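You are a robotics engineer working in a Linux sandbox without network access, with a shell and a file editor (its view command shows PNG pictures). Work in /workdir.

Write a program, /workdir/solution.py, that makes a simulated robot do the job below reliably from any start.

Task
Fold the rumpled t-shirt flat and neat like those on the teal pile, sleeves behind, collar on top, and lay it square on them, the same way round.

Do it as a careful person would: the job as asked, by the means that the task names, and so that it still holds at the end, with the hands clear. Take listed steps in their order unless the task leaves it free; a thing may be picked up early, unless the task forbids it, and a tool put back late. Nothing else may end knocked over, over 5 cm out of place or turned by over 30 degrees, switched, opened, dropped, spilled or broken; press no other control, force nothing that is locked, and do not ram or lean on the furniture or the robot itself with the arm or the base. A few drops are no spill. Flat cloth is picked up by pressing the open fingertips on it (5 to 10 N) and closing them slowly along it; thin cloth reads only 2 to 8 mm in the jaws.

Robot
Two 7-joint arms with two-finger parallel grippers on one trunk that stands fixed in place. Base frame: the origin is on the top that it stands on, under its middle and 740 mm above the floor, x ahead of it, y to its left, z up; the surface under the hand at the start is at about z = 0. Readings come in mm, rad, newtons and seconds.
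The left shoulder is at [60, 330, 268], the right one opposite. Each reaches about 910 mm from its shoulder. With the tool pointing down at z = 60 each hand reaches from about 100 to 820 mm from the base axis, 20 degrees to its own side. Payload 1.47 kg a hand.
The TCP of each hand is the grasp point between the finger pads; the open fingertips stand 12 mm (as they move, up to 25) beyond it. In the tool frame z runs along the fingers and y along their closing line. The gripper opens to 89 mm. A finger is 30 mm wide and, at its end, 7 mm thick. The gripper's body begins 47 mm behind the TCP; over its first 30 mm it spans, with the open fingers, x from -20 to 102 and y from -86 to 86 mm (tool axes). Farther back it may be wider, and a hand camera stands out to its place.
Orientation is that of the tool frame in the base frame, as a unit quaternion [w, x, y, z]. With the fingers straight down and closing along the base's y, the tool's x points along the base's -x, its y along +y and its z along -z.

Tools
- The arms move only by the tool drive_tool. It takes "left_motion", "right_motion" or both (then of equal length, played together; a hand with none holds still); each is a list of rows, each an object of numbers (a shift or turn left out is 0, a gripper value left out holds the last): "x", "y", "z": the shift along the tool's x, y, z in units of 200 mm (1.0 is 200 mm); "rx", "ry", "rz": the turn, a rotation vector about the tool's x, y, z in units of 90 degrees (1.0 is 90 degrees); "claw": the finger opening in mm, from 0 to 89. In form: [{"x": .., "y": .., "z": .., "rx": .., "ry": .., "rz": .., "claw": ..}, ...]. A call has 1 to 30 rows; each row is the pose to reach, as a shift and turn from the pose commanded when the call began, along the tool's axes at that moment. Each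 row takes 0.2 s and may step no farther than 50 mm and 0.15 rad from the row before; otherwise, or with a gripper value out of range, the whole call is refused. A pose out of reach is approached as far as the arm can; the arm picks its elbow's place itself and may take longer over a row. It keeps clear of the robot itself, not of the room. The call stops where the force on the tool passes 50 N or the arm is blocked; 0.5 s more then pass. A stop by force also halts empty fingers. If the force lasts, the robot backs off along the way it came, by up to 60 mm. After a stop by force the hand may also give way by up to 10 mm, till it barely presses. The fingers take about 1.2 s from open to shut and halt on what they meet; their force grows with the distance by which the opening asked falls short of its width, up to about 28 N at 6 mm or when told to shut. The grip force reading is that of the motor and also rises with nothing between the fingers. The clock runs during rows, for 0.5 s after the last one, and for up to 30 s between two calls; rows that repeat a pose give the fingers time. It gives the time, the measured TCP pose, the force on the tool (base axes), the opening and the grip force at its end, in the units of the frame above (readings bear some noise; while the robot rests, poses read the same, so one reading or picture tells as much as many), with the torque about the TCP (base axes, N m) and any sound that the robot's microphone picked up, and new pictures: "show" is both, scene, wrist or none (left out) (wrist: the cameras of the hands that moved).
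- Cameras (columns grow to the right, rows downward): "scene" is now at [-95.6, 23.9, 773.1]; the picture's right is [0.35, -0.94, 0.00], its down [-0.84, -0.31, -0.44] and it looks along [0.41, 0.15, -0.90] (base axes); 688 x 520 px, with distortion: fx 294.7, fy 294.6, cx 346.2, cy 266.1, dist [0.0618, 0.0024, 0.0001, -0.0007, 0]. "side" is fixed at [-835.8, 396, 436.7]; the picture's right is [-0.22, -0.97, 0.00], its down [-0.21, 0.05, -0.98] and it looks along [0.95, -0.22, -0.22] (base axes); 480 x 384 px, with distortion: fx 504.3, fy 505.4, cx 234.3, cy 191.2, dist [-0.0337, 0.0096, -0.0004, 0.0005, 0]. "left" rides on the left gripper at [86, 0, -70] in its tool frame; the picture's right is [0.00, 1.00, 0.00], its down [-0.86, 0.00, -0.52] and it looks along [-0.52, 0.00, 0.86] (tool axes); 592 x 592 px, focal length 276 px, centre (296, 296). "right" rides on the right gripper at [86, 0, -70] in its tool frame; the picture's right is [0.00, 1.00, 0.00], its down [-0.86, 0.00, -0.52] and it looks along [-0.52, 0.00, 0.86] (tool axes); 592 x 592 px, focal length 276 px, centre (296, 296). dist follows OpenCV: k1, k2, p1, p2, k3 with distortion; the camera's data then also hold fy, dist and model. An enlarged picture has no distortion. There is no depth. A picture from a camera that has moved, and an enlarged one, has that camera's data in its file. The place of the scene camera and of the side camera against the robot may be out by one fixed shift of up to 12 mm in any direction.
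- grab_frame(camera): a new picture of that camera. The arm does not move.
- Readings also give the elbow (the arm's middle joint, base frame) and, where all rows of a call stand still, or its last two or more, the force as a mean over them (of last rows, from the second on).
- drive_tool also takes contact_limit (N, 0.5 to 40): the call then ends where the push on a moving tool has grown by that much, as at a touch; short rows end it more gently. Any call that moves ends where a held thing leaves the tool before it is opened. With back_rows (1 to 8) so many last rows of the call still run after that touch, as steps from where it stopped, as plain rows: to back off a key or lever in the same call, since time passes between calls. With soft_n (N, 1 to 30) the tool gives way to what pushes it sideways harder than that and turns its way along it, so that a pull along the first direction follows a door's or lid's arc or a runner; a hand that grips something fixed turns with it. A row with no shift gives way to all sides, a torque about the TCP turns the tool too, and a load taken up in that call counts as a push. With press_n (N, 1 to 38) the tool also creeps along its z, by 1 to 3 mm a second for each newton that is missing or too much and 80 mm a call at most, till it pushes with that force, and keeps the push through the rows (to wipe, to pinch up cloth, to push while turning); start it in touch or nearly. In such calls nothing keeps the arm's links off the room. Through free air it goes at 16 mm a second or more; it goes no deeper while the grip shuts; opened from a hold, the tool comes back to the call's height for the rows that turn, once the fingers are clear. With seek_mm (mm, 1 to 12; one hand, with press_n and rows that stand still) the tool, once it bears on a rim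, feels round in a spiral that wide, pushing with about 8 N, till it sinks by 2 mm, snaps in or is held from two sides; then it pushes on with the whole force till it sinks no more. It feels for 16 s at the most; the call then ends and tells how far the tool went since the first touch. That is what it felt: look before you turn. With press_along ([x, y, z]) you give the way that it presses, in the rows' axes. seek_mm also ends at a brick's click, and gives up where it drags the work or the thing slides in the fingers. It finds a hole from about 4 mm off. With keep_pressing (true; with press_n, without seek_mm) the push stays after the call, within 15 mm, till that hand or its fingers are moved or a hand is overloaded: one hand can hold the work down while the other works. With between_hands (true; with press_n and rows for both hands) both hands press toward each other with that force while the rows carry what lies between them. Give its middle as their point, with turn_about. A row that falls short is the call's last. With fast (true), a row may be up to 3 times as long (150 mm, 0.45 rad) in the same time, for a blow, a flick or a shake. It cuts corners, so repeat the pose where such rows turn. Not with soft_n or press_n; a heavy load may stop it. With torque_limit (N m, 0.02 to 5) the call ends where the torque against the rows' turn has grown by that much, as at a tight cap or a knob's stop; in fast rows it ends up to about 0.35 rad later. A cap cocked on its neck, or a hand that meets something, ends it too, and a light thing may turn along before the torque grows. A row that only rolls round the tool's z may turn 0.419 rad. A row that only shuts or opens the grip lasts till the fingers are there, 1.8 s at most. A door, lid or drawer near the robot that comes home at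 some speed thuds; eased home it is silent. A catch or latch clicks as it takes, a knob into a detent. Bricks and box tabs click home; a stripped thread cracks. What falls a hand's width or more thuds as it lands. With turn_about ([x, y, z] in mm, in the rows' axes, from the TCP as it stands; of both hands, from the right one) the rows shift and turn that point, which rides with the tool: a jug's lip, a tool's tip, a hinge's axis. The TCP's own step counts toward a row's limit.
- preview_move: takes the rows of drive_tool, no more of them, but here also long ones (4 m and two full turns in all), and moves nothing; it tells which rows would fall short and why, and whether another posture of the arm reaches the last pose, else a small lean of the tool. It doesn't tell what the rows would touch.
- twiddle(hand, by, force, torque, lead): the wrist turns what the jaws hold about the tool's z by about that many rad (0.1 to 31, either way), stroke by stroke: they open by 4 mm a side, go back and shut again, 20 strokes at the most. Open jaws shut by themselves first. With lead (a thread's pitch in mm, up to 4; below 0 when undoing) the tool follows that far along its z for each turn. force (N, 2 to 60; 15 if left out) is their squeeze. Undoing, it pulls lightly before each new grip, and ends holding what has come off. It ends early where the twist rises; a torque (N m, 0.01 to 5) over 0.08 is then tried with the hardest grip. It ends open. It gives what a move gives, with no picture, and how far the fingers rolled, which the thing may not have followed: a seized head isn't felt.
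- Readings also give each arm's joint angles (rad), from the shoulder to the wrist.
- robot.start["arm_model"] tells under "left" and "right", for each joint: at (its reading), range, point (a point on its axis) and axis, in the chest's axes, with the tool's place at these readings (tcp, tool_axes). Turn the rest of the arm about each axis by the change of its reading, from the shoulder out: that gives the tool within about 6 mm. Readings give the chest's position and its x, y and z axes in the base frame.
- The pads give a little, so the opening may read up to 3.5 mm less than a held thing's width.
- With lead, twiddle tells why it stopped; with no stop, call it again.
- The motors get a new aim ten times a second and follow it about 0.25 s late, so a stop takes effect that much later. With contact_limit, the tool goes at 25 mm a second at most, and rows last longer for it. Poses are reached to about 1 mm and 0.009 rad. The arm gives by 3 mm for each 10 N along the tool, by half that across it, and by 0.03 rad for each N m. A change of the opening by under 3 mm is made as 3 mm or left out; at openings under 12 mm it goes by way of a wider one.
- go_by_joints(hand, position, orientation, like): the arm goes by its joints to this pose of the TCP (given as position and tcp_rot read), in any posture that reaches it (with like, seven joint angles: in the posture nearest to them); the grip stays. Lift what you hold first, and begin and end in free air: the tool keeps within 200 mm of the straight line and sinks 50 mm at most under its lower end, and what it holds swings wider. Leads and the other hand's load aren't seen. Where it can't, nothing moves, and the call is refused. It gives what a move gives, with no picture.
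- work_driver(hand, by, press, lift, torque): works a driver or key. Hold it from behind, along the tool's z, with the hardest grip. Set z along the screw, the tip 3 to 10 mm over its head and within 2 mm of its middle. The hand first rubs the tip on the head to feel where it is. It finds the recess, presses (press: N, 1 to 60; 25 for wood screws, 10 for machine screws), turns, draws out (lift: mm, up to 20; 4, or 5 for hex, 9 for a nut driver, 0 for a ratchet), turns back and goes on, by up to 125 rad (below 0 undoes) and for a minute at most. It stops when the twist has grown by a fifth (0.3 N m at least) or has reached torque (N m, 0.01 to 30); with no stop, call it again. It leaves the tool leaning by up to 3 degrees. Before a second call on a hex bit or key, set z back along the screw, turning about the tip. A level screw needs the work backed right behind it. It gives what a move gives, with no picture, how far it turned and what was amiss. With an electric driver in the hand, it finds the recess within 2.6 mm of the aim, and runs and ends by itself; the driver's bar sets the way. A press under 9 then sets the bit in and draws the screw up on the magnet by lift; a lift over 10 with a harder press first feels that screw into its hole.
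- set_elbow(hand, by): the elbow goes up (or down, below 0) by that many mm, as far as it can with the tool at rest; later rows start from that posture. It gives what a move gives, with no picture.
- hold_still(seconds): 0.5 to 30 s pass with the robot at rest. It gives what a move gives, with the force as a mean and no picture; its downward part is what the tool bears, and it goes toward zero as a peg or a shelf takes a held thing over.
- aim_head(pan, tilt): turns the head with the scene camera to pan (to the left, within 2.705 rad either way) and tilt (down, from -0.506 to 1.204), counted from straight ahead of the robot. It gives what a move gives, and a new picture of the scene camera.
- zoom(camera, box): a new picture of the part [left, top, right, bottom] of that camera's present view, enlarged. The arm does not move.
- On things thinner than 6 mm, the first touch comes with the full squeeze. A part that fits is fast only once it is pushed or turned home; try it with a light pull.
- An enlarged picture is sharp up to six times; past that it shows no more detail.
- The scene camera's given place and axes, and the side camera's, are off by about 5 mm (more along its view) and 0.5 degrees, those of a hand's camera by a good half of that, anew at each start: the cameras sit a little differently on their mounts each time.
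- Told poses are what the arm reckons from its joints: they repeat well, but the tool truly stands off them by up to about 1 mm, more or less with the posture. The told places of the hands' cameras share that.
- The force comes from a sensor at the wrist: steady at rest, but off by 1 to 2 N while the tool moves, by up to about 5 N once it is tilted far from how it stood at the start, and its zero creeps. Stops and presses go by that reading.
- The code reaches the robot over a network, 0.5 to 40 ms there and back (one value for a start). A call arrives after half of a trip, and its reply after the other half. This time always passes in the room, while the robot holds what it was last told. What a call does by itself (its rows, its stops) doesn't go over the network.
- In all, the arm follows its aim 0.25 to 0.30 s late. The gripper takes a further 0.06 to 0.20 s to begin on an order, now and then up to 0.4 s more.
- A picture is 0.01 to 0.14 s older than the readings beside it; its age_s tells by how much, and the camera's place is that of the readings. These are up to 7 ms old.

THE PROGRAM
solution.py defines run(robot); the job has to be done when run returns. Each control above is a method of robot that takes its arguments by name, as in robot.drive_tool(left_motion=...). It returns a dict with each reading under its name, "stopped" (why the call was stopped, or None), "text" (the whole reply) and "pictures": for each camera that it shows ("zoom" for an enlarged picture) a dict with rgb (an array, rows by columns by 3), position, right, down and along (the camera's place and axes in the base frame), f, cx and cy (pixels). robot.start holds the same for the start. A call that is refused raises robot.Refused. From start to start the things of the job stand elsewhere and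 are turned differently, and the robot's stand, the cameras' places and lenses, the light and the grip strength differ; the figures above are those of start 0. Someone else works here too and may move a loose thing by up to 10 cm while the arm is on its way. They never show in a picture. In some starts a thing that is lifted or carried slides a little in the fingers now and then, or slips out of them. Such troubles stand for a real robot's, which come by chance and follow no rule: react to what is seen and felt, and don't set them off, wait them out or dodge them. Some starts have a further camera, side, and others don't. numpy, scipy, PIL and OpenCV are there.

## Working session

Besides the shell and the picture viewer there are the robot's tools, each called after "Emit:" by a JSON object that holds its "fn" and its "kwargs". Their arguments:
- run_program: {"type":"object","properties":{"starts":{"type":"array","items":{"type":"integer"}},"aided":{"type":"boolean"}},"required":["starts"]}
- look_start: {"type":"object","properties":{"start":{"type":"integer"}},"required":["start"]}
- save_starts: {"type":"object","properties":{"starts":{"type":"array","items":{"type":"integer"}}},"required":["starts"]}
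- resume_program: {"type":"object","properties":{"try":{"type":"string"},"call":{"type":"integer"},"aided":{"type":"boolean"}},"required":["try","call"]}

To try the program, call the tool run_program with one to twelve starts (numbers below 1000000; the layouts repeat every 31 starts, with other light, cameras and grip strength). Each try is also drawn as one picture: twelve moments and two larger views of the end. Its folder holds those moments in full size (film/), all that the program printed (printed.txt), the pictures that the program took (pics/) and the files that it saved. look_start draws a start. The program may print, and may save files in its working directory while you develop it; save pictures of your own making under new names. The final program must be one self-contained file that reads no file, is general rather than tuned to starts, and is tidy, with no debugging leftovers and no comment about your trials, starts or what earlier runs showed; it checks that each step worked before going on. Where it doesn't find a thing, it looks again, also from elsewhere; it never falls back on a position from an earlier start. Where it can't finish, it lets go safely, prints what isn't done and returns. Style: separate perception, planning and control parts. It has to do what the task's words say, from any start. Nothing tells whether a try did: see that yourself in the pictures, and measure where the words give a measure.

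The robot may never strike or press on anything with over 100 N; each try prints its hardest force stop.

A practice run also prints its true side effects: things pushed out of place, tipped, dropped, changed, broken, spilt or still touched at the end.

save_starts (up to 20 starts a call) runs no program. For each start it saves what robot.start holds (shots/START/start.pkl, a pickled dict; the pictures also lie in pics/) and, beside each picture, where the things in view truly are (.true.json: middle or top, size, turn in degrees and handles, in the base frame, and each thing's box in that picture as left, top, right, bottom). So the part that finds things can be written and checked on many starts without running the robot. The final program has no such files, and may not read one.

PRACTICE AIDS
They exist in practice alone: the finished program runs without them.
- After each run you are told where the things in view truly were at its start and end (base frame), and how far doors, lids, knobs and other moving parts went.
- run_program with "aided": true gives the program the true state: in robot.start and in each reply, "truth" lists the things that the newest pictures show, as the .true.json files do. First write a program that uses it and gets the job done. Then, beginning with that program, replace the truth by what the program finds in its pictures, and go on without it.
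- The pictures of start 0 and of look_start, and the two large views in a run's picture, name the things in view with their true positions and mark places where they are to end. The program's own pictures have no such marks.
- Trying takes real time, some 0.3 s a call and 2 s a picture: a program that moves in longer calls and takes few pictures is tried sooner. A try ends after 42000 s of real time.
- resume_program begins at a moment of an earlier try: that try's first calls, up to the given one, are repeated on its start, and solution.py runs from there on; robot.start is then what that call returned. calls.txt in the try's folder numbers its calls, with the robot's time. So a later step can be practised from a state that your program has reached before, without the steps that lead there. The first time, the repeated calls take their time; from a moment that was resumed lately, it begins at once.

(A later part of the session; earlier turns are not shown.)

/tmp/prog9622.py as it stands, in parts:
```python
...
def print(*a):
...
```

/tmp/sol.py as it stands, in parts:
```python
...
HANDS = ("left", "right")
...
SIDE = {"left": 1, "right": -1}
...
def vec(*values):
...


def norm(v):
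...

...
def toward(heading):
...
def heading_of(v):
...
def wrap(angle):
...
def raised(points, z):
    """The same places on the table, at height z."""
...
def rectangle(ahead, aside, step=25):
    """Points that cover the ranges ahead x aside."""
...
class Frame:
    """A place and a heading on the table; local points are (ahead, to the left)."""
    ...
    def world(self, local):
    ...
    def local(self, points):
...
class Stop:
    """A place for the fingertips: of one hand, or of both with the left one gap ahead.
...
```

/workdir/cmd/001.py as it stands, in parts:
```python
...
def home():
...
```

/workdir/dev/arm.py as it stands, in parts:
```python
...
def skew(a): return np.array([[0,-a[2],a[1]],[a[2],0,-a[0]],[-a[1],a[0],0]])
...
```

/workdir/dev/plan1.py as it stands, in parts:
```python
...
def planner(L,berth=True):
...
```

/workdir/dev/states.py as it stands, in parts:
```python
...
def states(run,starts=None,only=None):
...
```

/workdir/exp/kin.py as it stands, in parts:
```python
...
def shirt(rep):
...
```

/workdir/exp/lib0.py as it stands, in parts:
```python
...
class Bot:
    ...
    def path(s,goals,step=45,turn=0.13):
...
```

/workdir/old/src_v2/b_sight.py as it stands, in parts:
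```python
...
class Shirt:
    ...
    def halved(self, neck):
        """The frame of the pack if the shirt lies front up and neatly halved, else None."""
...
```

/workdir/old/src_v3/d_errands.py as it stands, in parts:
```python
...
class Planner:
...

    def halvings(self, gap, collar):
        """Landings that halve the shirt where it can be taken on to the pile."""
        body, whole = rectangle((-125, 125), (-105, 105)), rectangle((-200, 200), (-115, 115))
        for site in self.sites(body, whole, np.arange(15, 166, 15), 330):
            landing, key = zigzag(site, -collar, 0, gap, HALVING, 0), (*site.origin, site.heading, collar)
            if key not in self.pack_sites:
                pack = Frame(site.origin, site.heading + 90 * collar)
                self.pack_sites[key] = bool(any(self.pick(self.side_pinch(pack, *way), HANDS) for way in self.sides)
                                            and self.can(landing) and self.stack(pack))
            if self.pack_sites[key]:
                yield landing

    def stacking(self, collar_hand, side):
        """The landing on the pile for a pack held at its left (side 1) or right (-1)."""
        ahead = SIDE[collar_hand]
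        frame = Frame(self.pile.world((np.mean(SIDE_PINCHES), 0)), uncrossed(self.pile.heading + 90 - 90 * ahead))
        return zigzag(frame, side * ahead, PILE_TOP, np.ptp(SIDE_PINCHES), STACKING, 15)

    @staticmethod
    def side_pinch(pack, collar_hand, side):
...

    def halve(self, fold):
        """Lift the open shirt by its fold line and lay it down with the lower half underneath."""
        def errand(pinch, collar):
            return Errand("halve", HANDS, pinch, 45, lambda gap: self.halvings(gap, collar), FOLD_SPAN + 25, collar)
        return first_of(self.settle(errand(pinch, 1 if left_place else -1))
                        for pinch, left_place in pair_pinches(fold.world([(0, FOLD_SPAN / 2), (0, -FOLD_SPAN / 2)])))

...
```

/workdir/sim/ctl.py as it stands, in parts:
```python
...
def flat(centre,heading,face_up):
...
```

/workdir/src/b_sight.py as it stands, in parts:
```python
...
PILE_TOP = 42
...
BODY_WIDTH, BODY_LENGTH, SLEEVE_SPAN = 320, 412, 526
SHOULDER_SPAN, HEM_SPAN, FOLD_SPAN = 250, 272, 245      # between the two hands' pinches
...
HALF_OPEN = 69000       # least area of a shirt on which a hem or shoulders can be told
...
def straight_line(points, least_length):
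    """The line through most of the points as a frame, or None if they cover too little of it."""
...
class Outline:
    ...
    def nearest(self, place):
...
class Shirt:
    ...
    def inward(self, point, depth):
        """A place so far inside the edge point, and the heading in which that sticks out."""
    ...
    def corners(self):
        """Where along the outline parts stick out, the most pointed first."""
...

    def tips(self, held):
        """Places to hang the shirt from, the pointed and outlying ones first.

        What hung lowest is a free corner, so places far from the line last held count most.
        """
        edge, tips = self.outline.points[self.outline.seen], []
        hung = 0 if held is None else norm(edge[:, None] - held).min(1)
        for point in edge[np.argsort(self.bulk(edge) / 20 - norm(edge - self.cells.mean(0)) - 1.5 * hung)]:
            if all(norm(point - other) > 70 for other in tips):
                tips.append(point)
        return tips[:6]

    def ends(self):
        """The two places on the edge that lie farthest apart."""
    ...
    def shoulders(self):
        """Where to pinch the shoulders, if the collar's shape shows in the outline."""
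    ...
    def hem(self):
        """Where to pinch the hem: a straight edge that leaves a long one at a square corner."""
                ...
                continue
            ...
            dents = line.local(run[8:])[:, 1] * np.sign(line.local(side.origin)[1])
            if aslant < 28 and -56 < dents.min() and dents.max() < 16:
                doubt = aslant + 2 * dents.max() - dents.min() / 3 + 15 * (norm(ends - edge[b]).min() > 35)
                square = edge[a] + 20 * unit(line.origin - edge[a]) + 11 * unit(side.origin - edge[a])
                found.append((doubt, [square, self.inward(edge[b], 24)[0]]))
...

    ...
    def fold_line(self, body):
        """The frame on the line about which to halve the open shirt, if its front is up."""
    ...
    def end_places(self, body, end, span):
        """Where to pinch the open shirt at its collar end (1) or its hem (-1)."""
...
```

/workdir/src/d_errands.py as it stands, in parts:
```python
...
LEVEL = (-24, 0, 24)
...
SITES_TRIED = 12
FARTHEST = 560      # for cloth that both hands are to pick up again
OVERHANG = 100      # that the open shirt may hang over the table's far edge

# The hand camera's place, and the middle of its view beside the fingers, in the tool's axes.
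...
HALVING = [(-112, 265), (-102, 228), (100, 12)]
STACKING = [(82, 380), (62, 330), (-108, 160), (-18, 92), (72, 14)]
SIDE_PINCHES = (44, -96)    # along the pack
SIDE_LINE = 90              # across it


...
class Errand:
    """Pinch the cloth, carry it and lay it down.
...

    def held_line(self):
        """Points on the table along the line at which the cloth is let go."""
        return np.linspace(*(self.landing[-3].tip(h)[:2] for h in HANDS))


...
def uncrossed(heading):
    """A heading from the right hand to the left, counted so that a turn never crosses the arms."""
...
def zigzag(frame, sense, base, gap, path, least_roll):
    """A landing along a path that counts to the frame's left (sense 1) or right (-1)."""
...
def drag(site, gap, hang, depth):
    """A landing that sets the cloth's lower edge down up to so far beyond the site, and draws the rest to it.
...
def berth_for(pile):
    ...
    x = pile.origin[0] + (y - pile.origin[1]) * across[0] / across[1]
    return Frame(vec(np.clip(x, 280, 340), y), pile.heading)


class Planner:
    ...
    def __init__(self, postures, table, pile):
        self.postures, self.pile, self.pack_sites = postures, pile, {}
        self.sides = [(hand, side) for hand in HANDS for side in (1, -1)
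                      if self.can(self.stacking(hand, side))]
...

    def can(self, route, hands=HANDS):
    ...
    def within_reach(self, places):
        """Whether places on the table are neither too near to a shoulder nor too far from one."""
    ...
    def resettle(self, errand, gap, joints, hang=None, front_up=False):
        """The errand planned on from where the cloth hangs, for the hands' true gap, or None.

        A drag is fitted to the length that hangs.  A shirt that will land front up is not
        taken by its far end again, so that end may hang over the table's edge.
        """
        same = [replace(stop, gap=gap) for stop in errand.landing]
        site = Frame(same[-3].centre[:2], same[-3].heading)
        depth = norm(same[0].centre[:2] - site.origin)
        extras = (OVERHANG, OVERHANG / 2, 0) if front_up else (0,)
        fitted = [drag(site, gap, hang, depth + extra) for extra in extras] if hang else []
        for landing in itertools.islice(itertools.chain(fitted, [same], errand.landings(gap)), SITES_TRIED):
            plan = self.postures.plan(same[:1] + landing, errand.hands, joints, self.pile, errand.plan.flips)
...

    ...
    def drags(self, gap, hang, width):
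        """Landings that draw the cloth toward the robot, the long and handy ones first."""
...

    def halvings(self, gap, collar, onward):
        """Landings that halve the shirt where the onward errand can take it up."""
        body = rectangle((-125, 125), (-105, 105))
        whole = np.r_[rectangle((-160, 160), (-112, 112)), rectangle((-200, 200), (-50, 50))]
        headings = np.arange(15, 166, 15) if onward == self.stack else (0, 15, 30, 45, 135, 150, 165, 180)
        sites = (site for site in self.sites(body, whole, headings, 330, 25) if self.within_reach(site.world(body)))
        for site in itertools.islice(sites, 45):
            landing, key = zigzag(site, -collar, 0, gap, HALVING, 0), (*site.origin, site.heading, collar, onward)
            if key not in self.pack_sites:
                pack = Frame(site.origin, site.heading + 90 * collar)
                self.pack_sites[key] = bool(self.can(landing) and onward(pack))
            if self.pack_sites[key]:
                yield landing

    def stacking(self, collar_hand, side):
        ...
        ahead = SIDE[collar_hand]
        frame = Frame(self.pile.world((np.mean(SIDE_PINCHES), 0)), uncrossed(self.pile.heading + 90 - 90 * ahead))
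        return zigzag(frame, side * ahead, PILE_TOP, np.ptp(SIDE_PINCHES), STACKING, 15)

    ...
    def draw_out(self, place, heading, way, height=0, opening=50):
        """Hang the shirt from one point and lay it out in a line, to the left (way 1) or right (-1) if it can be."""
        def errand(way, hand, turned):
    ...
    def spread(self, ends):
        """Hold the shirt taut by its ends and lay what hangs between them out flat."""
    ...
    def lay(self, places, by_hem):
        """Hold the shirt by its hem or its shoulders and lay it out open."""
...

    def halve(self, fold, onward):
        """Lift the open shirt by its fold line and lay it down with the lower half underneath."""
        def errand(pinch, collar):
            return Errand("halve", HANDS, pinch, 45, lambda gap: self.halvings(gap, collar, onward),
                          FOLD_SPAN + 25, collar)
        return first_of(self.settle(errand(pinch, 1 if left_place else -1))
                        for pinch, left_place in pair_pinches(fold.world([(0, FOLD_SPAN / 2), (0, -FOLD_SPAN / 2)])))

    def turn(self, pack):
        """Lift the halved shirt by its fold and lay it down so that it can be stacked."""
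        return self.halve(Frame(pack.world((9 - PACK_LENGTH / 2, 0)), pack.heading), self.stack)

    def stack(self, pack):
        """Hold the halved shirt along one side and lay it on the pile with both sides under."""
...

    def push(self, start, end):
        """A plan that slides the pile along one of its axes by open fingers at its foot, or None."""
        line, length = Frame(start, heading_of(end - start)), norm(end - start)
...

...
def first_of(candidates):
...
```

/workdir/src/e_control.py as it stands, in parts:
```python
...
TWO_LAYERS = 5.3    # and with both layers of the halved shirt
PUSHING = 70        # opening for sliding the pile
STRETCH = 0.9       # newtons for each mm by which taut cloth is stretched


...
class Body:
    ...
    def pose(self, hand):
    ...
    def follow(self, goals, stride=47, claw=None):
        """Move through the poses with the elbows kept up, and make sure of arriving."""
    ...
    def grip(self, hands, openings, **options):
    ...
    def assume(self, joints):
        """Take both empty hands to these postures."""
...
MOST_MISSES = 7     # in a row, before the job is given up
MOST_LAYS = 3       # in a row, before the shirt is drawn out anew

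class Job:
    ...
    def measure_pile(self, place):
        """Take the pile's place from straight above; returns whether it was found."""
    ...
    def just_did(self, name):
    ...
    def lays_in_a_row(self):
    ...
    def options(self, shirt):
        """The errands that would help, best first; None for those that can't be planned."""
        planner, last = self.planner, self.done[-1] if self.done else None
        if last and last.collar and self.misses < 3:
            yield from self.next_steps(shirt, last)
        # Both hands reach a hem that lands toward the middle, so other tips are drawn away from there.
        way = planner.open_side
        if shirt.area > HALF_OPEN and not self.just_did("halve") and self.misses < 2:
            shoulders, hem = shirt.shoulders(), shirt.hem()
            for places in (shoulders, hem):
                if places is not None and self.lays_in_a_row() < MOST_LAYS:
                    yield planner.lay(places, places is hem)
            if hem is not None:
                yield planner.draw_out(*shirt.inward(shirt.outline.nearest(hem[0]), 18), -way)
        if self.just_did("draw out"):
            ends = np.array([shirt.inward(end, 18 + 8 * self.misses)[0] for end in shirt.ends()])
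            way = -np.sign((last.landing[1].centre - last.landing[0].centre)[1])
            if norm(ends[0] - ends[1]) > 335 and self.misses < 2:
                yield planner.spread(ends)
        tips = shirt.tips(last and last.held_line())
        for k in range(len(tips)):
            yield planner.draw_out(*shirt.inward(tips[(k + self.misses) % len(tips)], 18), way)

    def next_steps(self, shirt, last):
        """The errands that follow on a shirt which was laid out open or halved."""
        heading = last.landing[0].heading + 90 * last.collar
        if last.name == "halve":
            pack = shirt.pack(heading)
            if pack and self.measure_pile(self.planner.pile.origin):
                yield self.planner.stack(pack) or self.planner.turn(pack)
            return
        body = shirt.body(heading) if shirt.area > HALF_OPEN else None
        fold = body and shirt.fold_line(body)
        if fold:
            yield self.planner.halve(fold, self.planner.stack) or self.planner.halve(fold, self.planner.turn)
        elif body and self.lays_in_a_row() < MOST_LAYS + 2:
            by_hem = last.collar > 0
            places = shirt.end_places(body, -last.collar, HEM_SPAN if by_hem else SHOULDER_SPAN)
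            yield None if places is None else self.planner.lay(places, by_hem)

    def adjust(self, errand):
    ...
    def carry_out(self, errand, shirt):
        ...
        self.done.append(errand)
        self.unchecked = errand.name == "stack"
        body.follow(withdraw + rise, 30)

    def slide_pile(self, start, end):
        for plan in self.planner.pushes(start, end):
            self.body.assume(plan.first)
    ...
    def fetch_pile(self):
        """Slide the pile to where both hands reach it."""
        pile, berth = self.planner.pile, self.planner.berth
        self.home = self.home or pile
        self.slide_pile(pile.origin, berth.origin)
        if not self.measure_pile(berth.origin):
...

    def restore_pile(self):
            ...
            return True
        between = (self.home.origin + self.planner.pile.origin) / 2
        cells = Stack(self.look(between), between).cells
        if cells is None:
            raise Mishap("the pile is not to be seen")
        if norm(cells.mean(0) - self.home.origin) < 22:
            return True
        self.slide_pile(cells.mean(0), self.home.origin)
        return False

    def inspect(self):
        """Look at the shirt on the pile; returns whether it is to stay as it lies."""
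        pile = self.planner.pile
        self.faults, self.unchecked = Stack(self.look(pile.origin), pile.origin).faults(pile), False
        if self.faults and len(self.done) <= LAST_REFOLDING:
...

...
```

View /workdir/view/a.png

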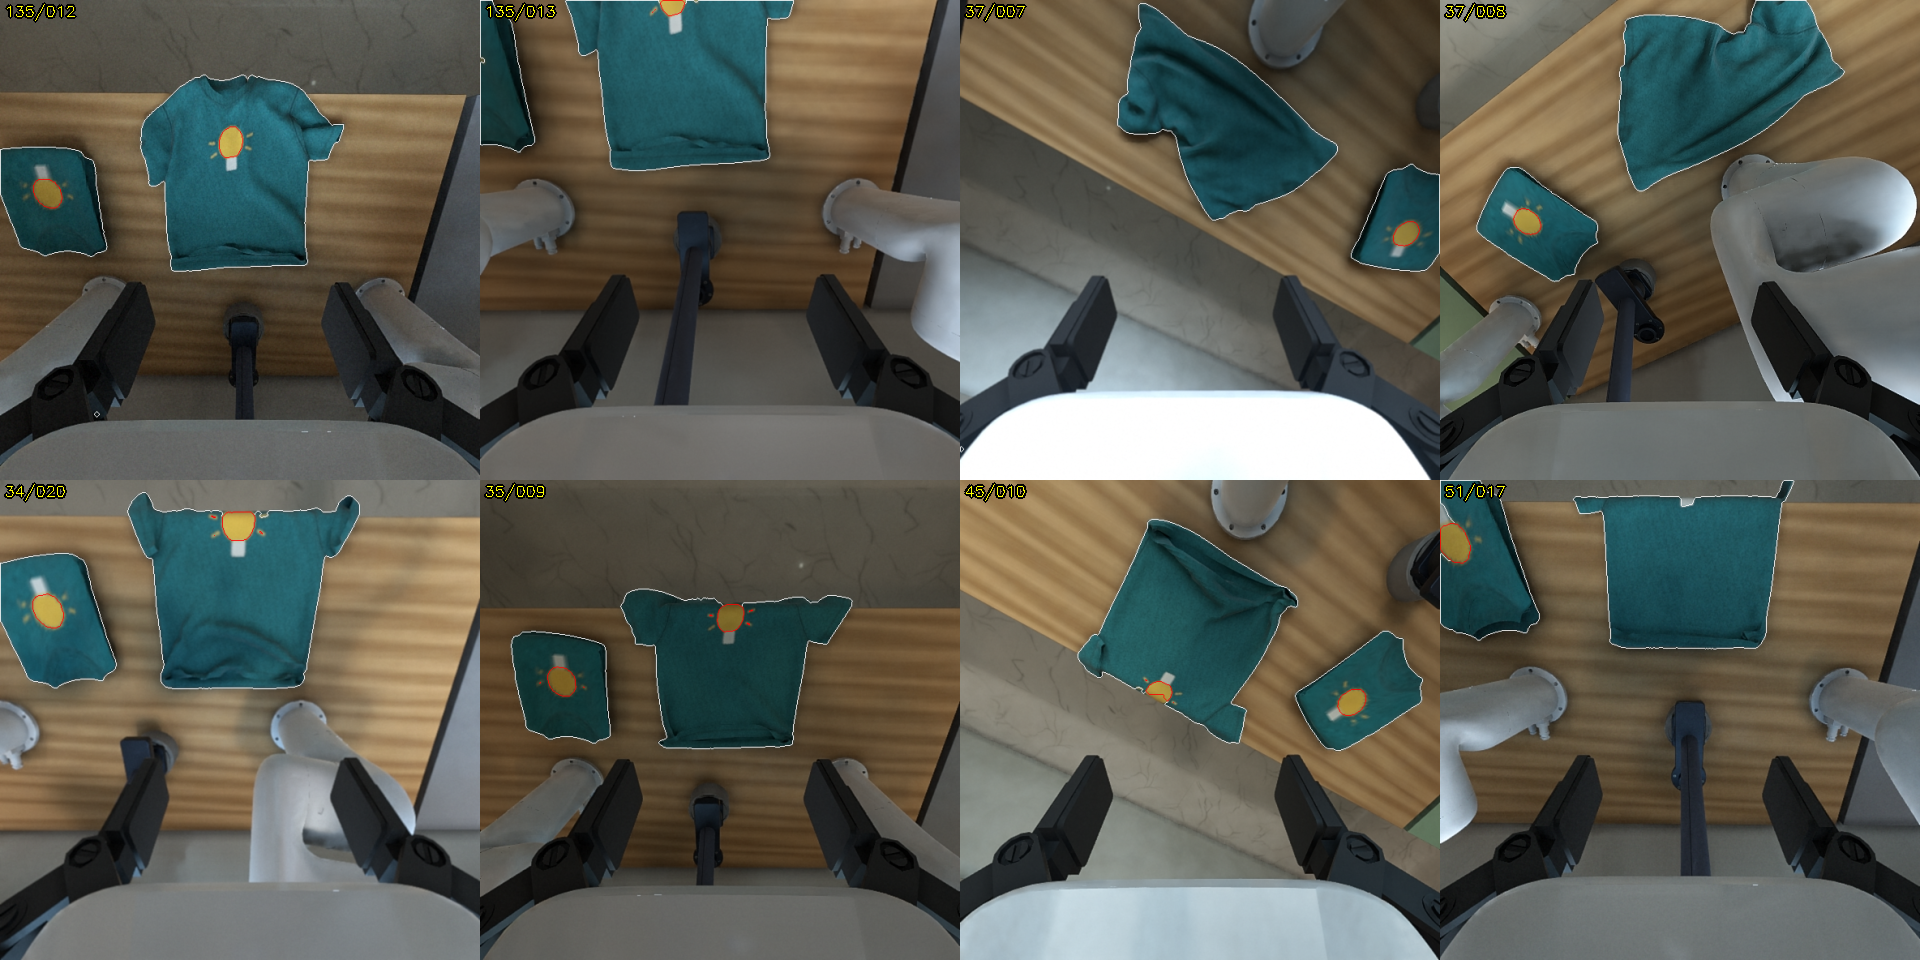

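```bash
cd /workdir; cat > /tmp/h.py <<'E'
import sys; sys.path.insert(0,'/workdir/dev'); from states import *
for run in sys.argv[1:]:
  for n,last,sh,t,d in states(run,only=['spread']):
    if not t['own_corners'] or sh.area<HALF_OPEN: continue
    hem=np.array(t['own_corners'][:2])[:,:2]; edge=sh.outline.points; ends=sh.ends(); out=[]
    for a, b in itertools.permutations(sh.corners(), 2):
        length = norm(edge[a] - edge[b])
        if not 205 < length < BODY_WIDTH + 10: continue
        way = 1 if (b - a) % len(edge) < len(edge) / 2 else -1
        run_ = edge[(a + way * np.arange(way * (b - a) % len(edge))) % len(edge)]
        back = edge[(a - way * np.arange(5, 90)) % len(edge)]
        line = straight_line(run_[norm(run_ - edge[a]) < 0.66 * length], 0.45 * length)
        side = straight_line(back, 120)
        if line and side:
            dents = line.local(run_[8:])[:, 1] * np.sign(line.local(side.origin)[1]); asl=abs(wrap(2 * (line.heading - side.heading) - 180)) / 2
            chord=Frame(edge[a],heading_of(edge[b]-edge[a])); cd=chord.local(run_)[:,1]*np.sign(chord.local(side.origin)[1])
            err=min(norm(edge[[a,b]]-hem).max(),norm(edge[[b,a]]-hem).max())
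            if asl<28 and dents.min()>-56 and dents.max()<70: out.append(f"{'TRUE' if err<60 else 'false'}(as{asl:.0f} {dents.min():.0f}..{dents.max():.0f} chord {cd.min():.0f}..{cd.max():.0f} end{norm(ends-edge[b]).min():.0f} len{length:.0f})")
    print(run,n,'sh' if sh.shoulders() is not None else '  ',*out)
E
python /tmp/h.py 016 013 012 011 010 2>&1 | cut -c1-230
```

```text
016 34/009    TRUE(as28 -9..2 chord -7..4 end243 len245) TRUE(as5 -14..1 chord -7..4 end2 len245) false(as0 -56..1 chord -0..41 end201 len226)
016 34/014 sh false(as4 -55..34 chord -2..52 end0 len263) false(as12 -34..49 chord -91..0 end280 len257)
016 34/031 sh
016 35/007    false(as6 -3..14 chord -7..6 end9 len214) TRUE(as10 -2..4 chord -3..5 end2 len283) false(as15 -27..17 chord -4..37 end84 len229)
016 35/019 sh
016 37/008    TRUE(as6 -4..52 chord -34..0 end9 len285) false(as7 -25..18 chord -2..40 end192 len216) false(as6 -33..17 chord -8..34 end127 len298)
016 37/011    false(as23 -15..3 chord -14..2 end7 len242) false(as24 -19..57 chord -68..-0 end71 len252)
016 37/030   
016 45/007    TRUE(as7 -4..8 chord -6..6 end2 len254)
016 47/007    false(as4 -2..27 chord -15..4 end211 len214) TRUE(as26 -4..2 chord -2..7 end271 len271) TRUE(as0 -9..1 chord -2..7 end0 len271) false(as2 -24..11 chord -2..38 end226 len236)
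016 50/007   
016 50/009 sh false(as9 -3..45 chord -36..2 end114 len318) false(as7 -2..4 chord -8..2 end210 len223) false(as19 -3..51 chord -37..-0 end210 len239)
016 51/014    TRUE(as4 -2..4 chord -7..5 end0 len281) false(as21 -3..50 chord -8..45 end104 len232)
016 51/028 sh
016 51/035   
016 56/007    TRUE(as26 -3..5 chord -4..6 end294 len296) TRUE(as3 -3..5 chord -4..6 end2 len296) false(as3 -52..2 chord -0..38 end176 len296) false(as2 -28..1 chord -0..26 end208 len237) false(as26 -41..2 chord -0..38 end294 len29
016 57/007   
016 57/009 sh
016 57/011 sh false(as27 -4..40 chord -29..1 end246 len242)
016 57/015 sh false(as15 -3..29 chord -18..3 end230 len231)
016 61/008    TRUE(as21 -27..1 chord -2..33 end257 len257) TRUE(as1 -43..2 chord -2..33 end0 len257) false(as1 -43..3 chord -1..39 end214 len240)
016 61/038    TRUE(as20 -18..8 chord -23..7 end192 len227) TRUE(as9 -17..7 chord -23..7 end43 len227) false(as11 -51..3 chord -2..31 end231 len249) false(as15 -3..22 chord -25..0 end166 len217)
016 62/009 sh false(as28 -7..33 chord -19..18 end276 len272)
016 62/011 sh
016 135/010    TRUE(as28 -3..10 chord -8..-0 end291 len295) false(as10 -9..66 chord -63..0 end69 len222) TRUE(as1 -3..10 chord -8..0 end2 len295) false(as3 -31..14 chord -1..45 end69 len226)
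013 32/008    TRUE(as25 -13..5 chord -1..20 end244 len244) TRUE(as14 -18..4 chord -1..20 end0 len244)
013 46/008    false(as9 -8..9 chord -16..0 end35 len216) TRUE(as6 -3..4 chord -1..6 end2 len252) false(as8 -36..4 chord -2..39 end100 len246)
013 46/054    false(as2 -3..29 chord -29..0 end33 len281) false(as23 -24..23 chord -29..-0 end259 len281)
013 50/007    false(as3 -3..69 chord -35..6 end2 len321) false(as2 -4..20 chord -14..2 end98 len227)
013 50/010   
013 56/012   
013 60/007    TRUE(as3 -33..1 chord -1..26 end4 len253) false(as4 -33..4 chord -3..37 end202 len244) false(as3 -53..3 chord -3..42 end166 len308) false(as28 -51..5 chord -3..42 end257 len308)
013 135/010    false(as4 -12..17 chord -6..11 end206 len208) TRUE(as5 -6..4 chord -2..7 end2 len295) false(as8 -34..8 chord -2..38 end220 len224)
013 137/009    false(as6 -15..53 chord -49..6 end207 len208) TRUE(as6 -9..3 chord -4..7 end2 len293) false(as9 -32..5 chord -2..38 end207 len240)
013 157/007    TRUE(as5 -3..33 chord -23..0 end5 len294) false(as4 -46..9 chord -1..38 end63 len227)
011 1/016    TRUE(as2 -3..3 chord -3..3 end275 len273) false(as2 -31..2 chord -4..35 end245 len247) TRUE(as4 -5..2 chord -3..3 end2 len273) false(as4 -29..13 chord -10..37 end75 len252) false(as3 -27..22 chord -10..37 end275 len25
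011 3/020 sh false(as21 -3..66 chord -40..0 end313 len315) false(as20 -2..16 chord -11..2 end227 len229) false(as7 -3..26 chord -13..5 end313 len223) false(as6 -7..27 chord -34..-0 end227 len312)
011 4/018    false(as19 -3..23 chord -8..15 end0 len309) false(as22 -3..16 chord -12..1 end134 len233)
011 7/021 sh false(as2 -4..64 chord -39..0 end129 len315) false(as0 -2..15 chord -12..1 end228 len220)
011 10/015   
011 12/020 sh false(as23 -41..2 chord -2..29 end133 len300) false(as23 -7..27 chord -23..6 end247 len264) false(as22 -3..42 chord -25..7 end149 len267)
011 12/021 sh false(as23 -41..2 chord -2..29 end133 len300) false(as23 -7..27 chord -23..6 end245 len264) false(as22 -6..42 chord -27..6 end144 len275)
011 22/017    TRUE(as20 -27..2 chord -2..15 end0 len268) false(as19 -3..45 chord -20..22 end103 len317) false(as23 -3..13 chord -4..6 end187 len224)
011 25/018    false(as15 -16..48 chord -31..3 end232 len232) false(as14 -3..38 chord -26..-0 end10 len271)
011 25/023    false(as11 -1..22 chord -15..0 end7 len283)
011 26/009   
011 26/013 sh false(as12 -4..42 chord -37..-0 end7 len323) false(as4 -3..19 chord -15..2 end102 len225) false(as26 -27..18 chord -7..31 end0 len253)
011 29/019    false(as11 -13..19 chord -11..20 end28 len268) TRUE(as7 -1..8 chord -5..2 end28 len287) false(as2 -39..13 chord -11..20 end242 len268) TRUE(as2 -3..6 chord -5..2 end285 len287)
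010 0/030    false(as16 -35..14 chord -9..23 end4 len263) false(as17 -3..30 chord -16..11 end173 len285) TRUE(as1 -2..6 chord -6..0 end4 len299) false(as2 -36..2 chord -2..38 end77 len240) false(as5 -26..7 chord -9..23 end259 len2
010 1/013 sh
010 2/018   
010 2/024 sh
010 2/029   
010 3/020   
010 7/017 sh false(as25 -14..44 chord -26..7 end285 len291) false(as2 -3..17 chord -10..5 end285 len222) false(as6 -5..37 chord -35..2 end184 len320)
010 22/012    TRUE(as3 -30..2 chord -6..21 end2 len263) false(as4 -43..4 chord -1..42 end192 len224)
010 25/012    TRUE(as4 -4..9 chord -12..3 end0 len298)
010 25/020    false(as5 -35..2 chord -3..45 end3 len213) false(as1 -51..2 chord -3..45 end211 len213) TRUE(as1 -3..9 chord -8..-0 end280 len292) TRUE(as6 -3..8 chord -8..0 end3 len292)
010 25/025    false(as22 -7..64 chord -92..0 end297 len276)
010 28/012    TRUE(as7 -4..3 chord -4..3 end2 len286) false(as10 -26..13 chord -5..40 end97 len234)
010 29/013   
010 29/020    false(as9 -55..12 chord -2..53 end158 len327)
010 29/026   
```

```bash
cd /workdir; cat > /tmp/e.py <<'E'
import sys; sys.path.insert(0,'/workdir/dev'); from sub import sub
sub('/workdir/src/b_sight.py',[
('''            if aslant < 28 and -56 < dents.min() and dents.max() < 16:
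                doubt = aslant + 2 * dents.max() - dents.min() / 3 + 15 * (norm(ends - edge[b]).min() > 35)
''','''            was_held = norm(ends - edge[b]).min() < 30
            if aslant < 28 and -56 < dents.min() and dents.max() < (55 if was_held and aslant < 10 else 16):
                doubt = aslant + 2 * dents.max() - dents.min() / 3 + 15 * (not was_held)
'''),
('''    def tips(self, held):
        """Places to hang the shirt from, the pointed and outlying ones first.

        What hung lowest is a free corner, so places far from the line last held count most.
        """
        edge, tips = self.outline.points[self.outline.seen], []
        hung = 0 if held is None else norm(edge[:, None] - held).min(1)
''','''    def tips(self, held, way):
        """Places to hang the shirt from, the pointed and outlying ones first.

        What hung lowest is a free corner, so places far from the line last held count most.
        Of two alike, the one is chosen that turns the shirt round when it is drawn this way.
        """
        edge, tips = self.outline.points[self.outline.seen], []
        hung = 0 if held is None else norm(edge[:, None] - held).min(1) - 0.15 * way * edge[:, 1]
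''')])
sub('/workdir/src/d_errands.py',[
('''OVERHANG = 100      # that the open shirt may hang over the table's far edge
''','''
# How far beyond the table's edge the lower end of the open shirt is set down, by (held at
# the shoulders, front up).  The print must stay in view; a face-down shirt is taken by that end.
OVERHANG = {(True, True): 150, (False, True): 65, (True, False): 0, (False, False): -45}
'''),
('''STACKING = [(82, 380), (62, 330), (-108, 160), (-18, 92), (72, 14)]
SIDE_PINCHES = (44, -96)    # along the pack
SIDE_LINE = 90              # across it
''','''STACKING = [(81, 380), (61, 330), (-109, 160), (-19, 92), (71, 14)]
SIDE_PINCHES = (44, -96)    # along the pack
SIDE_LINE = 90              # across it
SIDE_PATS = (-75, -10, 55)  # along the folded shirt
'''),
('''    return Frame(vec(np.clip(x, 280, 340), y), pile.heading)
''','''    return Frame(vec(np.clip(x, 280, 340), y), pile.heading)
'''),
('''        self.postures, self.pile, self.pack_sites = postures, pile, {}
''','''        self.postures, self.pile, self.pack_sites = postures, pile, {}
'''),
('''        """The errand planned on from where the cloth hangs, for the hands' true gap, or None.

        A drag is fitted to the length that hangs.  A shirt that will land front up is not
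        taken by its far end again, so that end may hang over the table's edge.
        """
''','''        """The errand planned on for the hands' true gap and the length that hangs, or None."""
'''),
('''        extras = (OVERHANG, OVERHANG / 2, 0) if front_up else (0,)
        fitted = [drag(site, gap, hang, depth + extra) for extra in extras] if hang else []
''','''        overhang = OVERHANG[errand.collar > 0, bool(front_up)]
        fitted = [drag(site, gap, hang, depth + overhang * share) for share in (1, 0.7, 0.4, 0)] if hang else []
'''),
('''    def halvings(self, gap, collar, onward):
        """Landings that halve the shirt where the onward errand can take it up."""
        body = rectangle((-125, 125), (-105, 105))
        whole = np.r_[rectangle((-160, 160), (-112, 112)), rectangle((-200, 200), (-50, 50))]
        headings = np.arange(15, 166, 15) if onward == self.stack else (0, 15, 30, 45, 135, 150, 165, 180)
        sites = (site for site in self.sites(body, whole, headings, 330, 25) if self.within_reach(site.world(body)))
        for site in itertools.islice(sites, 45):
            landing, key = zigzag(site, -collar, 0, gap, HALVING, 0), (*site.origin, site.heading, collar, onward)
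            if key not in self.pack_sites:
                pack = Frame(site.origin, site.heading + 90 * collar)
                self.pack_sites[key] = bool(self.can(landing) and onward(pack))
            if self.pack_sites[key]:
                yield landing
''','''    def halvings(self, gap, collar):
        """Landings that halve the shirt where it can be stacked from, first those that allow for a skew."""
        body = rectangle((-125, 125), (-105, 105))
        whole = np.r_[rectangle((-160, 160), (-112, 112)), rectangle((-200, 200), (-50, 50))]
        sites = [site for site in self.sites(body, whole, range(0, 181, 15), 330, 25)
                 if self.within_reach(site.world(body))]
        sites = [site for k, site in enumerate(sites)
                 if sum(site.heading == other.heading for other in sites[:k]) < SITES_TRIED]
        for skews, site in itertools.product(((5, -5), (0,)), sites):
            landing, heading = zigzag(site, -collar, 0, gap, HALVING, 0), site.heading + 90 * collar
            if all(self.stackable(*site.origin, heading + skew) for skew in skews) and self.can(landing):
                yield landing

    def stackable(self, *pose):
        """Whether a pack at (x, y, heading) can be stacked."""
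        if pose not in self.pack_sites:
            self.pack_sites[pose] = self.stack(Frame(vec(*pose[:2]), pose[2])) is not None
        return self.pack_sites[pose]
'''),
('''        frame = Frame(self.pile.world((np.mean(SIDE_PINCHES), 0)), uncrossed(self.pile.heading + 90 - 90 * ahead))
''','''        frame = Frame(self.pile.world((np.mean(SIDE_PINCHES) + 3, 0)), uncrossed(self.pile.heading + 90 - 90 * ahead))
'''),
('''    def halve(self, fold, onward):
''','''    def halve(self, fold):
'''),
('''            return Errand("halve", HANDS, pinch, 45, lambda gap: self.halvings(gap, collar, onward),
                          FOLD_SPAN + 25, collar)
''','''            return Errand("halve", HANDS, pinch, 45, lambda gap: self.halvings(gap, collar), FOLD_SPAN + 25, collar)
'''),
('''pack.heading), self.stack)
''','''pack.heading))
'''),
('''    def push(self, start, end):
''','''    def pats(self):
        """Plans that bring a hand down on each side fold of the stacked shirt; every second stop is low."""
        hands = sorted(HANDS, key=lambda h: -SIDE[h] * self.pile.origin[1])
        for across in (72, -72):
            path = [(along, height) for along in SIDE_PATS for height in (65, 22)] + [(SIDE_PATS[-1], 130)]
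            path[0] = (SIDE_PATS[0], 130)
            route = [Stop(raised(self.pile.world((along, across)), PILE_TOP + height), self.pile.heading + 90,
                          roll=(-15, 0, 15), pitch=LEVEL) for along, height in path]
            yield first_of(self.can(route, (hand,)) for hand in hands)

    def push(self, start, end):
''')])
sub('/workdir/src/e_control.py',[
('''MOST_LAYS = 3 ''','''MOST_LAYS = 4 '''),
('''        planner, last = self.planner, self.done[-1] if self.done else None
        if last and last.collar and self.misses < 3:
            yield from self.next_steps(shirt, last)
        # Both hands reach a hem that lands toward the middle, so other tips are drawn away from there.
        way = planner.open_side
        if shirt.area > HALF_OPEN and not self.just_did("halve") and self.misses < 2:
            shoulders, hem = shirt.shoulders(), shirt.hem()
            for places in (shoulders, hem):
                if places is not None and self.lays_in_a_row() < MOST_LAYS:
                    yield planner.lay(places, places is hem)
            if hem is not None:
                yield planner.draw_out(*shirt.inward(shirt.outline.nearest(hem[0]), 18), -way)
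        if self.just_did("draw out"):
            ends = np.array([shirt.inward(end, 18 + 8 * self.misses)[0] for end in shirt.ends()])
            way = -np.sign((last.landing[1].centre - last.landing[0].centre)[1])
            if norm(ends[0] - ends[1]) > 335 and self.misses < 2:
                yield planner.spread(ends)
        tips = shirt.tips(last and last.held_line())
        for k in range(len(tips)):
            yield planner.draw_out(*shirt.inward(tips[(k + self.misses) % len(tips)], 18), way)

    def next_steps(self, shirt, last):
        """The errands that follow on a shirt which was laid out open or halved."""
        heading = last.landing[0].heading + 90 * last.collar
        if last.name == "halve":
            pack = shirt.pack(heading)
            if pack and self.measure_pile(self.planner.pile.origin):
                yield self.planner.stack(pack) or self.planner.turn(pack)
            return
        body = shirt.body(heading) if shirt.area > HALF_OPEN else None
        fold = body and shirt.fold_line(body)
        if fold:
            yield self.planner.halve(fold, self.planner.stack) or self.planner.halve(fold, self.planner.turn)
        elif body and self.lays_in_a_row() < MOST_LAYS + 2:
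            by_hem = last.collar > 0
            places = shirt.end_places(body, -last.collar, HEM_SPAN if by_hem else SHOULDER_SPAN)
            yield None if places is None else self.planner.lay(places, by_hem)
''','''        last = self.done[-1] if self.done else None
        body = shirt.body(last.collar_heading()) if self.just_did("lay") and shirt.area > HALF_OPEN else None
        hem_far = body is not None and toward(body.heading)[0] < 0
        if self.misses < 3:
            if self.just_did("halve"):
                yield self.for_pack(shirt.pack(last.collar_heading()))
            elif body:
                yield self.for_open_shirt(shirt, body, hem_far)
            elif shirt.area > HALF_OPEN and self.lays_in_a_row() < MOST_LAYS:
                yield from self.for_half_open_shirt(shirt)
        # The shoulders will show at the sleeve's end of the line, and both hands reach its inner end.
        way = -1 if last is None else self.planner.open_side * (1 if hem_far else -1)
        if self.just_did("draw out"):
            ends = np.array([shirt.inward(end, 18 + 8 * self.misses)[0] for end in shirt.ends()])
            way = -np.sign((last.landing[1].centre - last.landing[0].centre)[1])
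            if norm(ends[0] - ends[1]) > 335 and self.misses < 2:
                yield self.planner.spread(ends)
        tips = shirt.tips(last and last.held_line(), way)
        for k in range(len(tips)):
            yield self.planner.draw_out(*shirt.inward(tips[(k + self.misses) % len(tips)], 18), way)

    def for_half_open_shirt(self, shirt):
        """Lay it out by its shoulders or hem; a hem that is out of reach is drawn out by its corner."""
        shoulders, hem = shirt.shoulders(), shirt.hem()
        if shoulders is not None:
            yield self.planner.lay(shoulders, False)
        elif hem is not None:
            yield self.planner.lay(hem, True)
            yield self.planner.draw_out(*shirt.inward(shirt.outline.nearest(hem[0]), 18), self.planner.open_side)

    def for_open_shirt(self, shirt, body, hem_far):
        """Halve it if it lies flat and front up, or else turn it over by its far end."""
        fold = shirt.fold_line(body)
        if fold:
            return self.planner.halve(fold)
        places = shirt.end_places(body, *((-1, HEM_SPAN) if hem_far else (1, SHOULDER_SPAN)))
        return None if places is None or self.lays_in_a_row() >= MOST_LAYS else self.planner.lay(places, hem_far)

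    def for_pack(self, pack):
        """Stack it, or move it to where it can be stacked from."""
        if pack and self.measure_pile(self.planner.pile.origin):
            return self.planner.stack(pack) or self.planner.turn(pack)
        return None
'''),
('''        between = (self.home.origin + self.planner.pile.origin) / 2
''','''        between = (self.home + self.planner.pile.origin) / 2
'''),
('''norm(cells.mean(0) - self.home.origin) < 22''','''norm(cells.mean(0) - self.home) < 20'''),
('''self.slide_pile(cells.mean(0), self.home.origin)''','''self.slide_pile(cells.mean(0), self.home)'''),
('''        """Slide the pile to where both hands reach it."""
        pile, berth = self.planner.pile, self.planner.berth
        self.home = self.home or pile
''','''        """Slide the pile to where both hands reach it; it will go back a little clearer of the arm's foot."""
        pile, berth = self.planner.pile, self.planner.berth
        if self.home is None:
            self.home = pile.origin + (0, np.copysign(20, pile.origin[1]))
'''),
('''    def inspect(self):
        """Look at the shirt on the pile; returns whether it is to stay as it lies."""
        pile = self.planner.pile
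''','''    def pat(self):
        """Press the side folds of the stacked shirt flat."""
        for plan in filter(None, self.planner.pats()):
            self.body.assume(plan.first)
            for k, leg in enumerate(plan.legs):
                self.body.follow(leg, 30, PATTING)
                if k % 2:
                    self.body.grip(plan.flips, [PATTING] * 5, press_n=4)

    def inspect(self):
        """Look at the shirt on the pile; returns whether it is to stay as it lies."""
        pile = self.planner.pile
'''),
('''        self.unchecked = errand.name == "stack"
        body.follow(withdraw + rise, 30)
''','''        self.unchecked = errand.name == "stack"
        body.follow(withdraw + rise, 30)
        if errand.name == "stack":
            self.pat()
'''),
('''PUSHING = 70        # opening for sliding the pile
''','''PUSHING = 70        # opening for sliding the pile
PATTING = 32        # and for pressing folds
''')])
sub('/workdir/src/d_errands.py',[
('''    def held_line(self):
''','''    def collar_heading(self):
        return self.landing[0].heading + 90 * self.collar

    def held_line(self):
''')])
E
python /tmp/e.py; cat > dev/cover.py <<'E'
import sys; sys.path.insert(0,'/workdir/dev'); from plan1 import *
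def mid(e): return Frame((e.landing[0].centre[:2]*100+e.landing[-3].centre[:2]*112)/212,e.landing[0].heading+90*e.collar)
def show(e): return e and f"{mid(e).origin.round()} {e.landing[0].heading:.0f} "+''.join(str(int(P.stackable(*mid(e).origin,mid(e).heading+k))) for k in (-5,5))
for L in (range(int(sys.argv[1]),31,2) if len(sys.argv)==2 else map(int,sys.argv[2:])):
    P=planner(L); out=[]
    if not P.sides: print(L,'no sides'); continue
    t=time.time(); l=next(P.drags(275,412,390),None); site=Frame(l[2].centre[:2],l[2].heading); depth=norm(l[0].centre[:2]-site.origin)
    out.append(f"drag {site.origin.round()} {site.heading} d{depth:.0f} {time.time()-t:.0f}s")
    for c in(-1,1):
        t=time.time(); fold=Frame(site.world((0,-165 if c<0 else -190)),site.heading+90*c)
        e=P.halve(fold); out.append(f"{show(e)} {time.time()-t:.0f}s")
    out.append('pats '+str([p and p.flips for p in P.pats()]))
    print(L,EDGE[L],P.pile.origin.round(),round(P.pile.heading),' | '.join(out),flush=True)
E
(timeout 570 python dev/cover.py 0 > /tmp/c0.txt 2>&1 &  timeout 570 python dev/cover.py 1 > /tmp/c1.txt 2>&1; wait); cat /tmp/c0.txt /tmp/c1.txt | sort -n
```

```text
0 650 [239. -53.] 6 drag [178. 285.] 90 d397 1s | [330. 304.] 90 11 2s | [311. 285.] 90 11 10s | pats [{'right': 1}, {'right': 0}]
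1 650 [ 290. -231.] 2 drag [178.  88.] 90 d397 1s | [330. 108.] 75 11 7s | [330. 108.] 90 11 10s | pats [{'right': 1}, {'left': 0}]
2 500 [318. 348.] -180 drag [178.  10.] 90 d337 1s | [330. -10.] 75 11 16s | [330.  10.] 90 11 2s | pats [{'left': 1}, {'left': 1}]
3 450 [270. 149.] -172 drag [ 178. -186.] 90 d297 1s | [ 273. -147.] 30 11 34s | [ 330. -186.] 90 11 2s | pats [{'left': 0}, {'left': 1}]
4 450 [285. 296.] 174 drag [178. -29.] 90 d297 1s | [ 311. -128.] 0 11 93s | [330. -49.] 90 11 3s | pats [{'left': 1}, {'left': 1}]
5 450 [205. 143.] 167 drag [ 178. -206.] 90 d297 1s | [ 273. -147.] 30 10 57s | [ 330. -226.] 90 11 2s | pats [{'left': 0}, {'left': 1}]
6 450 [206. 101.] -159 drag [ 178. -245.] 90 d297 1s | [ 330. -265.] 90 10 25s | [ 330. -226.] 90 11 3s | pats [{'left': 0}, {'left': 0}]
7 650 [ 268. -238.] 19 drag [159.  69.] 105 d397 1s | [330. 128.] 90 11 3s | [311. 108.] 105 11 57s | pats [{'right': 1}, {'left': 1}]
8 500 [229.  81.] 155 drag [ 178. -285.] 90 d337 1s | [ 330. -206.] 30 11 14s | [ 330. -304.] 90 11 2s | pats [{'left': 0}, {'left': 1}]
9 500 [202.  82.] 174 drag [ 178. -245.] 90 d337 1s | [ 349. -245.] 90 11 16s | [ 330. -265.] 90 11 2s | pats [{'left': 0}, {'left': 1}]
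10 500 [185. 136.] -177 drag [ 178. -186.] 90 d337 1s | [ 387. -147.] 90 11 11s | [ 330. -206.] 90 11 2s | pats [{'left': 1}, {'left': 0}]
11 500 [280. 390.] 174 drag [178.  10.] 90 d337 1s | [330.  10.] 30 11 26s | [330.  10.] 90 11 2s | pats [{'right': 0}, {'left': 1}]
11 pushes [({'left': 0}, True, True), ({'left': 0}, True, True), ({'left': 0}, True, True), ({'left': 0}, True, True)] [('right', 1)]
12 450 [249. 135.] 152 drag [ 178. -245.] 90 d297 1s | [ 311. -265.] 90 10 23s | [ 330. -245.] 90 11 5s | pats [{'left': 0}, {'left': 1}]
13 500 [264. 410.] -162 drag [178.  10.] 90 d337 1s | [330.  10.] 90 11 3s | [330.  10.] 90 11 2s | pats [{'left': 1}, {'left': 1}]
14 450 [226.  59.] 159 drag [ 178. -304.] 90 d297 1s | None 8s | [ 330. -324.] 90 11 5s | pats [{'left': 0}, {'left': 0}]
15 500 [229.  46.] -156 drag [ 178. -324.] 90 d337 1s | [ 330. -285.] 90 11 3s | [ 330. -285.] 90 11 3s | pats [{'left': 0}, {'left': 0}]
16 500 [259. 118.] -150 drag [ 178. -245.] 90 d337 1s | [ 330. -128.] 30 11 7s | [ 330. -226.] 90 11 2s | pats [{'left': 0}, {'left': 1}]
17 500 [283. 148.] 158 drag [ 178. -206.] 90 d337 1s | [ 349. -245.] 90 11 16s | [ 330. -226.] 90 11 3s | pats [{'left': 1}, {'left': 0}]
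18 450 [231. 139.] 164 drag [ 178. -206.] 90 d297 1s | [ 330. -265.] 90 10 35s | [ 330. -226.] 90 11 2s | pats [{'left': 0}, {'left': 1}]
19 650 [ 275. -250.] 6 drag [178.  88.] 90 d397 1s | [330. 108.] 75 11 9s | [330.  69.] 150 11 51s | pats [{'right': 0}, {'left': 1}]
20 400 [280. 390.] -180 drag [178.  10.] 90 d237 1s | None 18s | [292.  10.] 90 11 2s | pats [{'right': 0}, {'left': 1}]
20 pushes [({'left': 0}, True, True), ({'left': 0}, True, True), ({'left': 0}, True, True), ({'left': 0}, True, True)] [('right', 1)]
21 480 [225. 112.] -177 drag [ 178. -206.] 90 d317 1s | [ 349. -245.] 90 11 12s | [ 330. -226.] 90 11 2s | pats [{'left': 1}, {'left': 0}]
22 450 [285. 154.] 178 drag [ 178. -167.] 90 d297 1s | [ 273. -147.] 30 11 36s | [ 330. -186.] 90 11 2s | pats [{'left': 1}, {'left': 1}]
23 500 [226.  33.] 176 drag [ 178. -304.] 90 d337 1s | [ 349. -245.] 0 11 23s | [ 330. -304.] 90 11 2s | pats [{'left': 0}, {'left': 1}]
24 500 [205. 105.] 170 drag [ 178. -245.] 90 d337 1s | [ 330. -167.] 30 11 10s | [ 330. -245.] 90 11 3s | pats [{'left': 1}, {'left': 1}]
25 500 [272. 210.] -150 drag [ 178. -167.] 90 d337 1s | [ 330. -147.] 90 11 4s | [ 330. -147.] 90 11 2s | pats [{'left': 0}, {'left': 0}]
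26 650 [ 242. -106.] 5 drag [178. 226.] 90 d397 1s | [330. 245.] 75 11 5s | [330. 245.] 90 11 6s | pats [{'right': 1}, {'right': 1}]
27 500 [248.  76.] 153 drag [ 178. -285.] 90 d337 1s | [ 330. -206.] 30 11 13s | [ 330. -304.] 90 11 3s | pats [{'left': 1}, {'left': 1}]
28 500 [328. 222.] 179 drag [ 178. -108.] 90 d337 1s | [ 330. -108.] 90 11 3s | [ 330. -108.] 90 11 2s | pats [{'left': 0}, {'left': 1}]
29 500 [240. 135.] -167 drag [ 178. -206.] 90 d337 1s | [ 330. -186.] 105 11 14s | [ 330. -206.] 90 11 2s | pats [{'left': 0}, {'left': 0}]
30 500 [329. 390.] -149 drag [178.  10.] 90 d337 1s | [330. -10.] 90 11 2s | [330. -10.] 90 11 2s | pats [{'left': 0}, {'left': 1}]
30 pushes [({'left': 0}, True, True), ({'left': 0}, True, True)] [('right', 1)]
```

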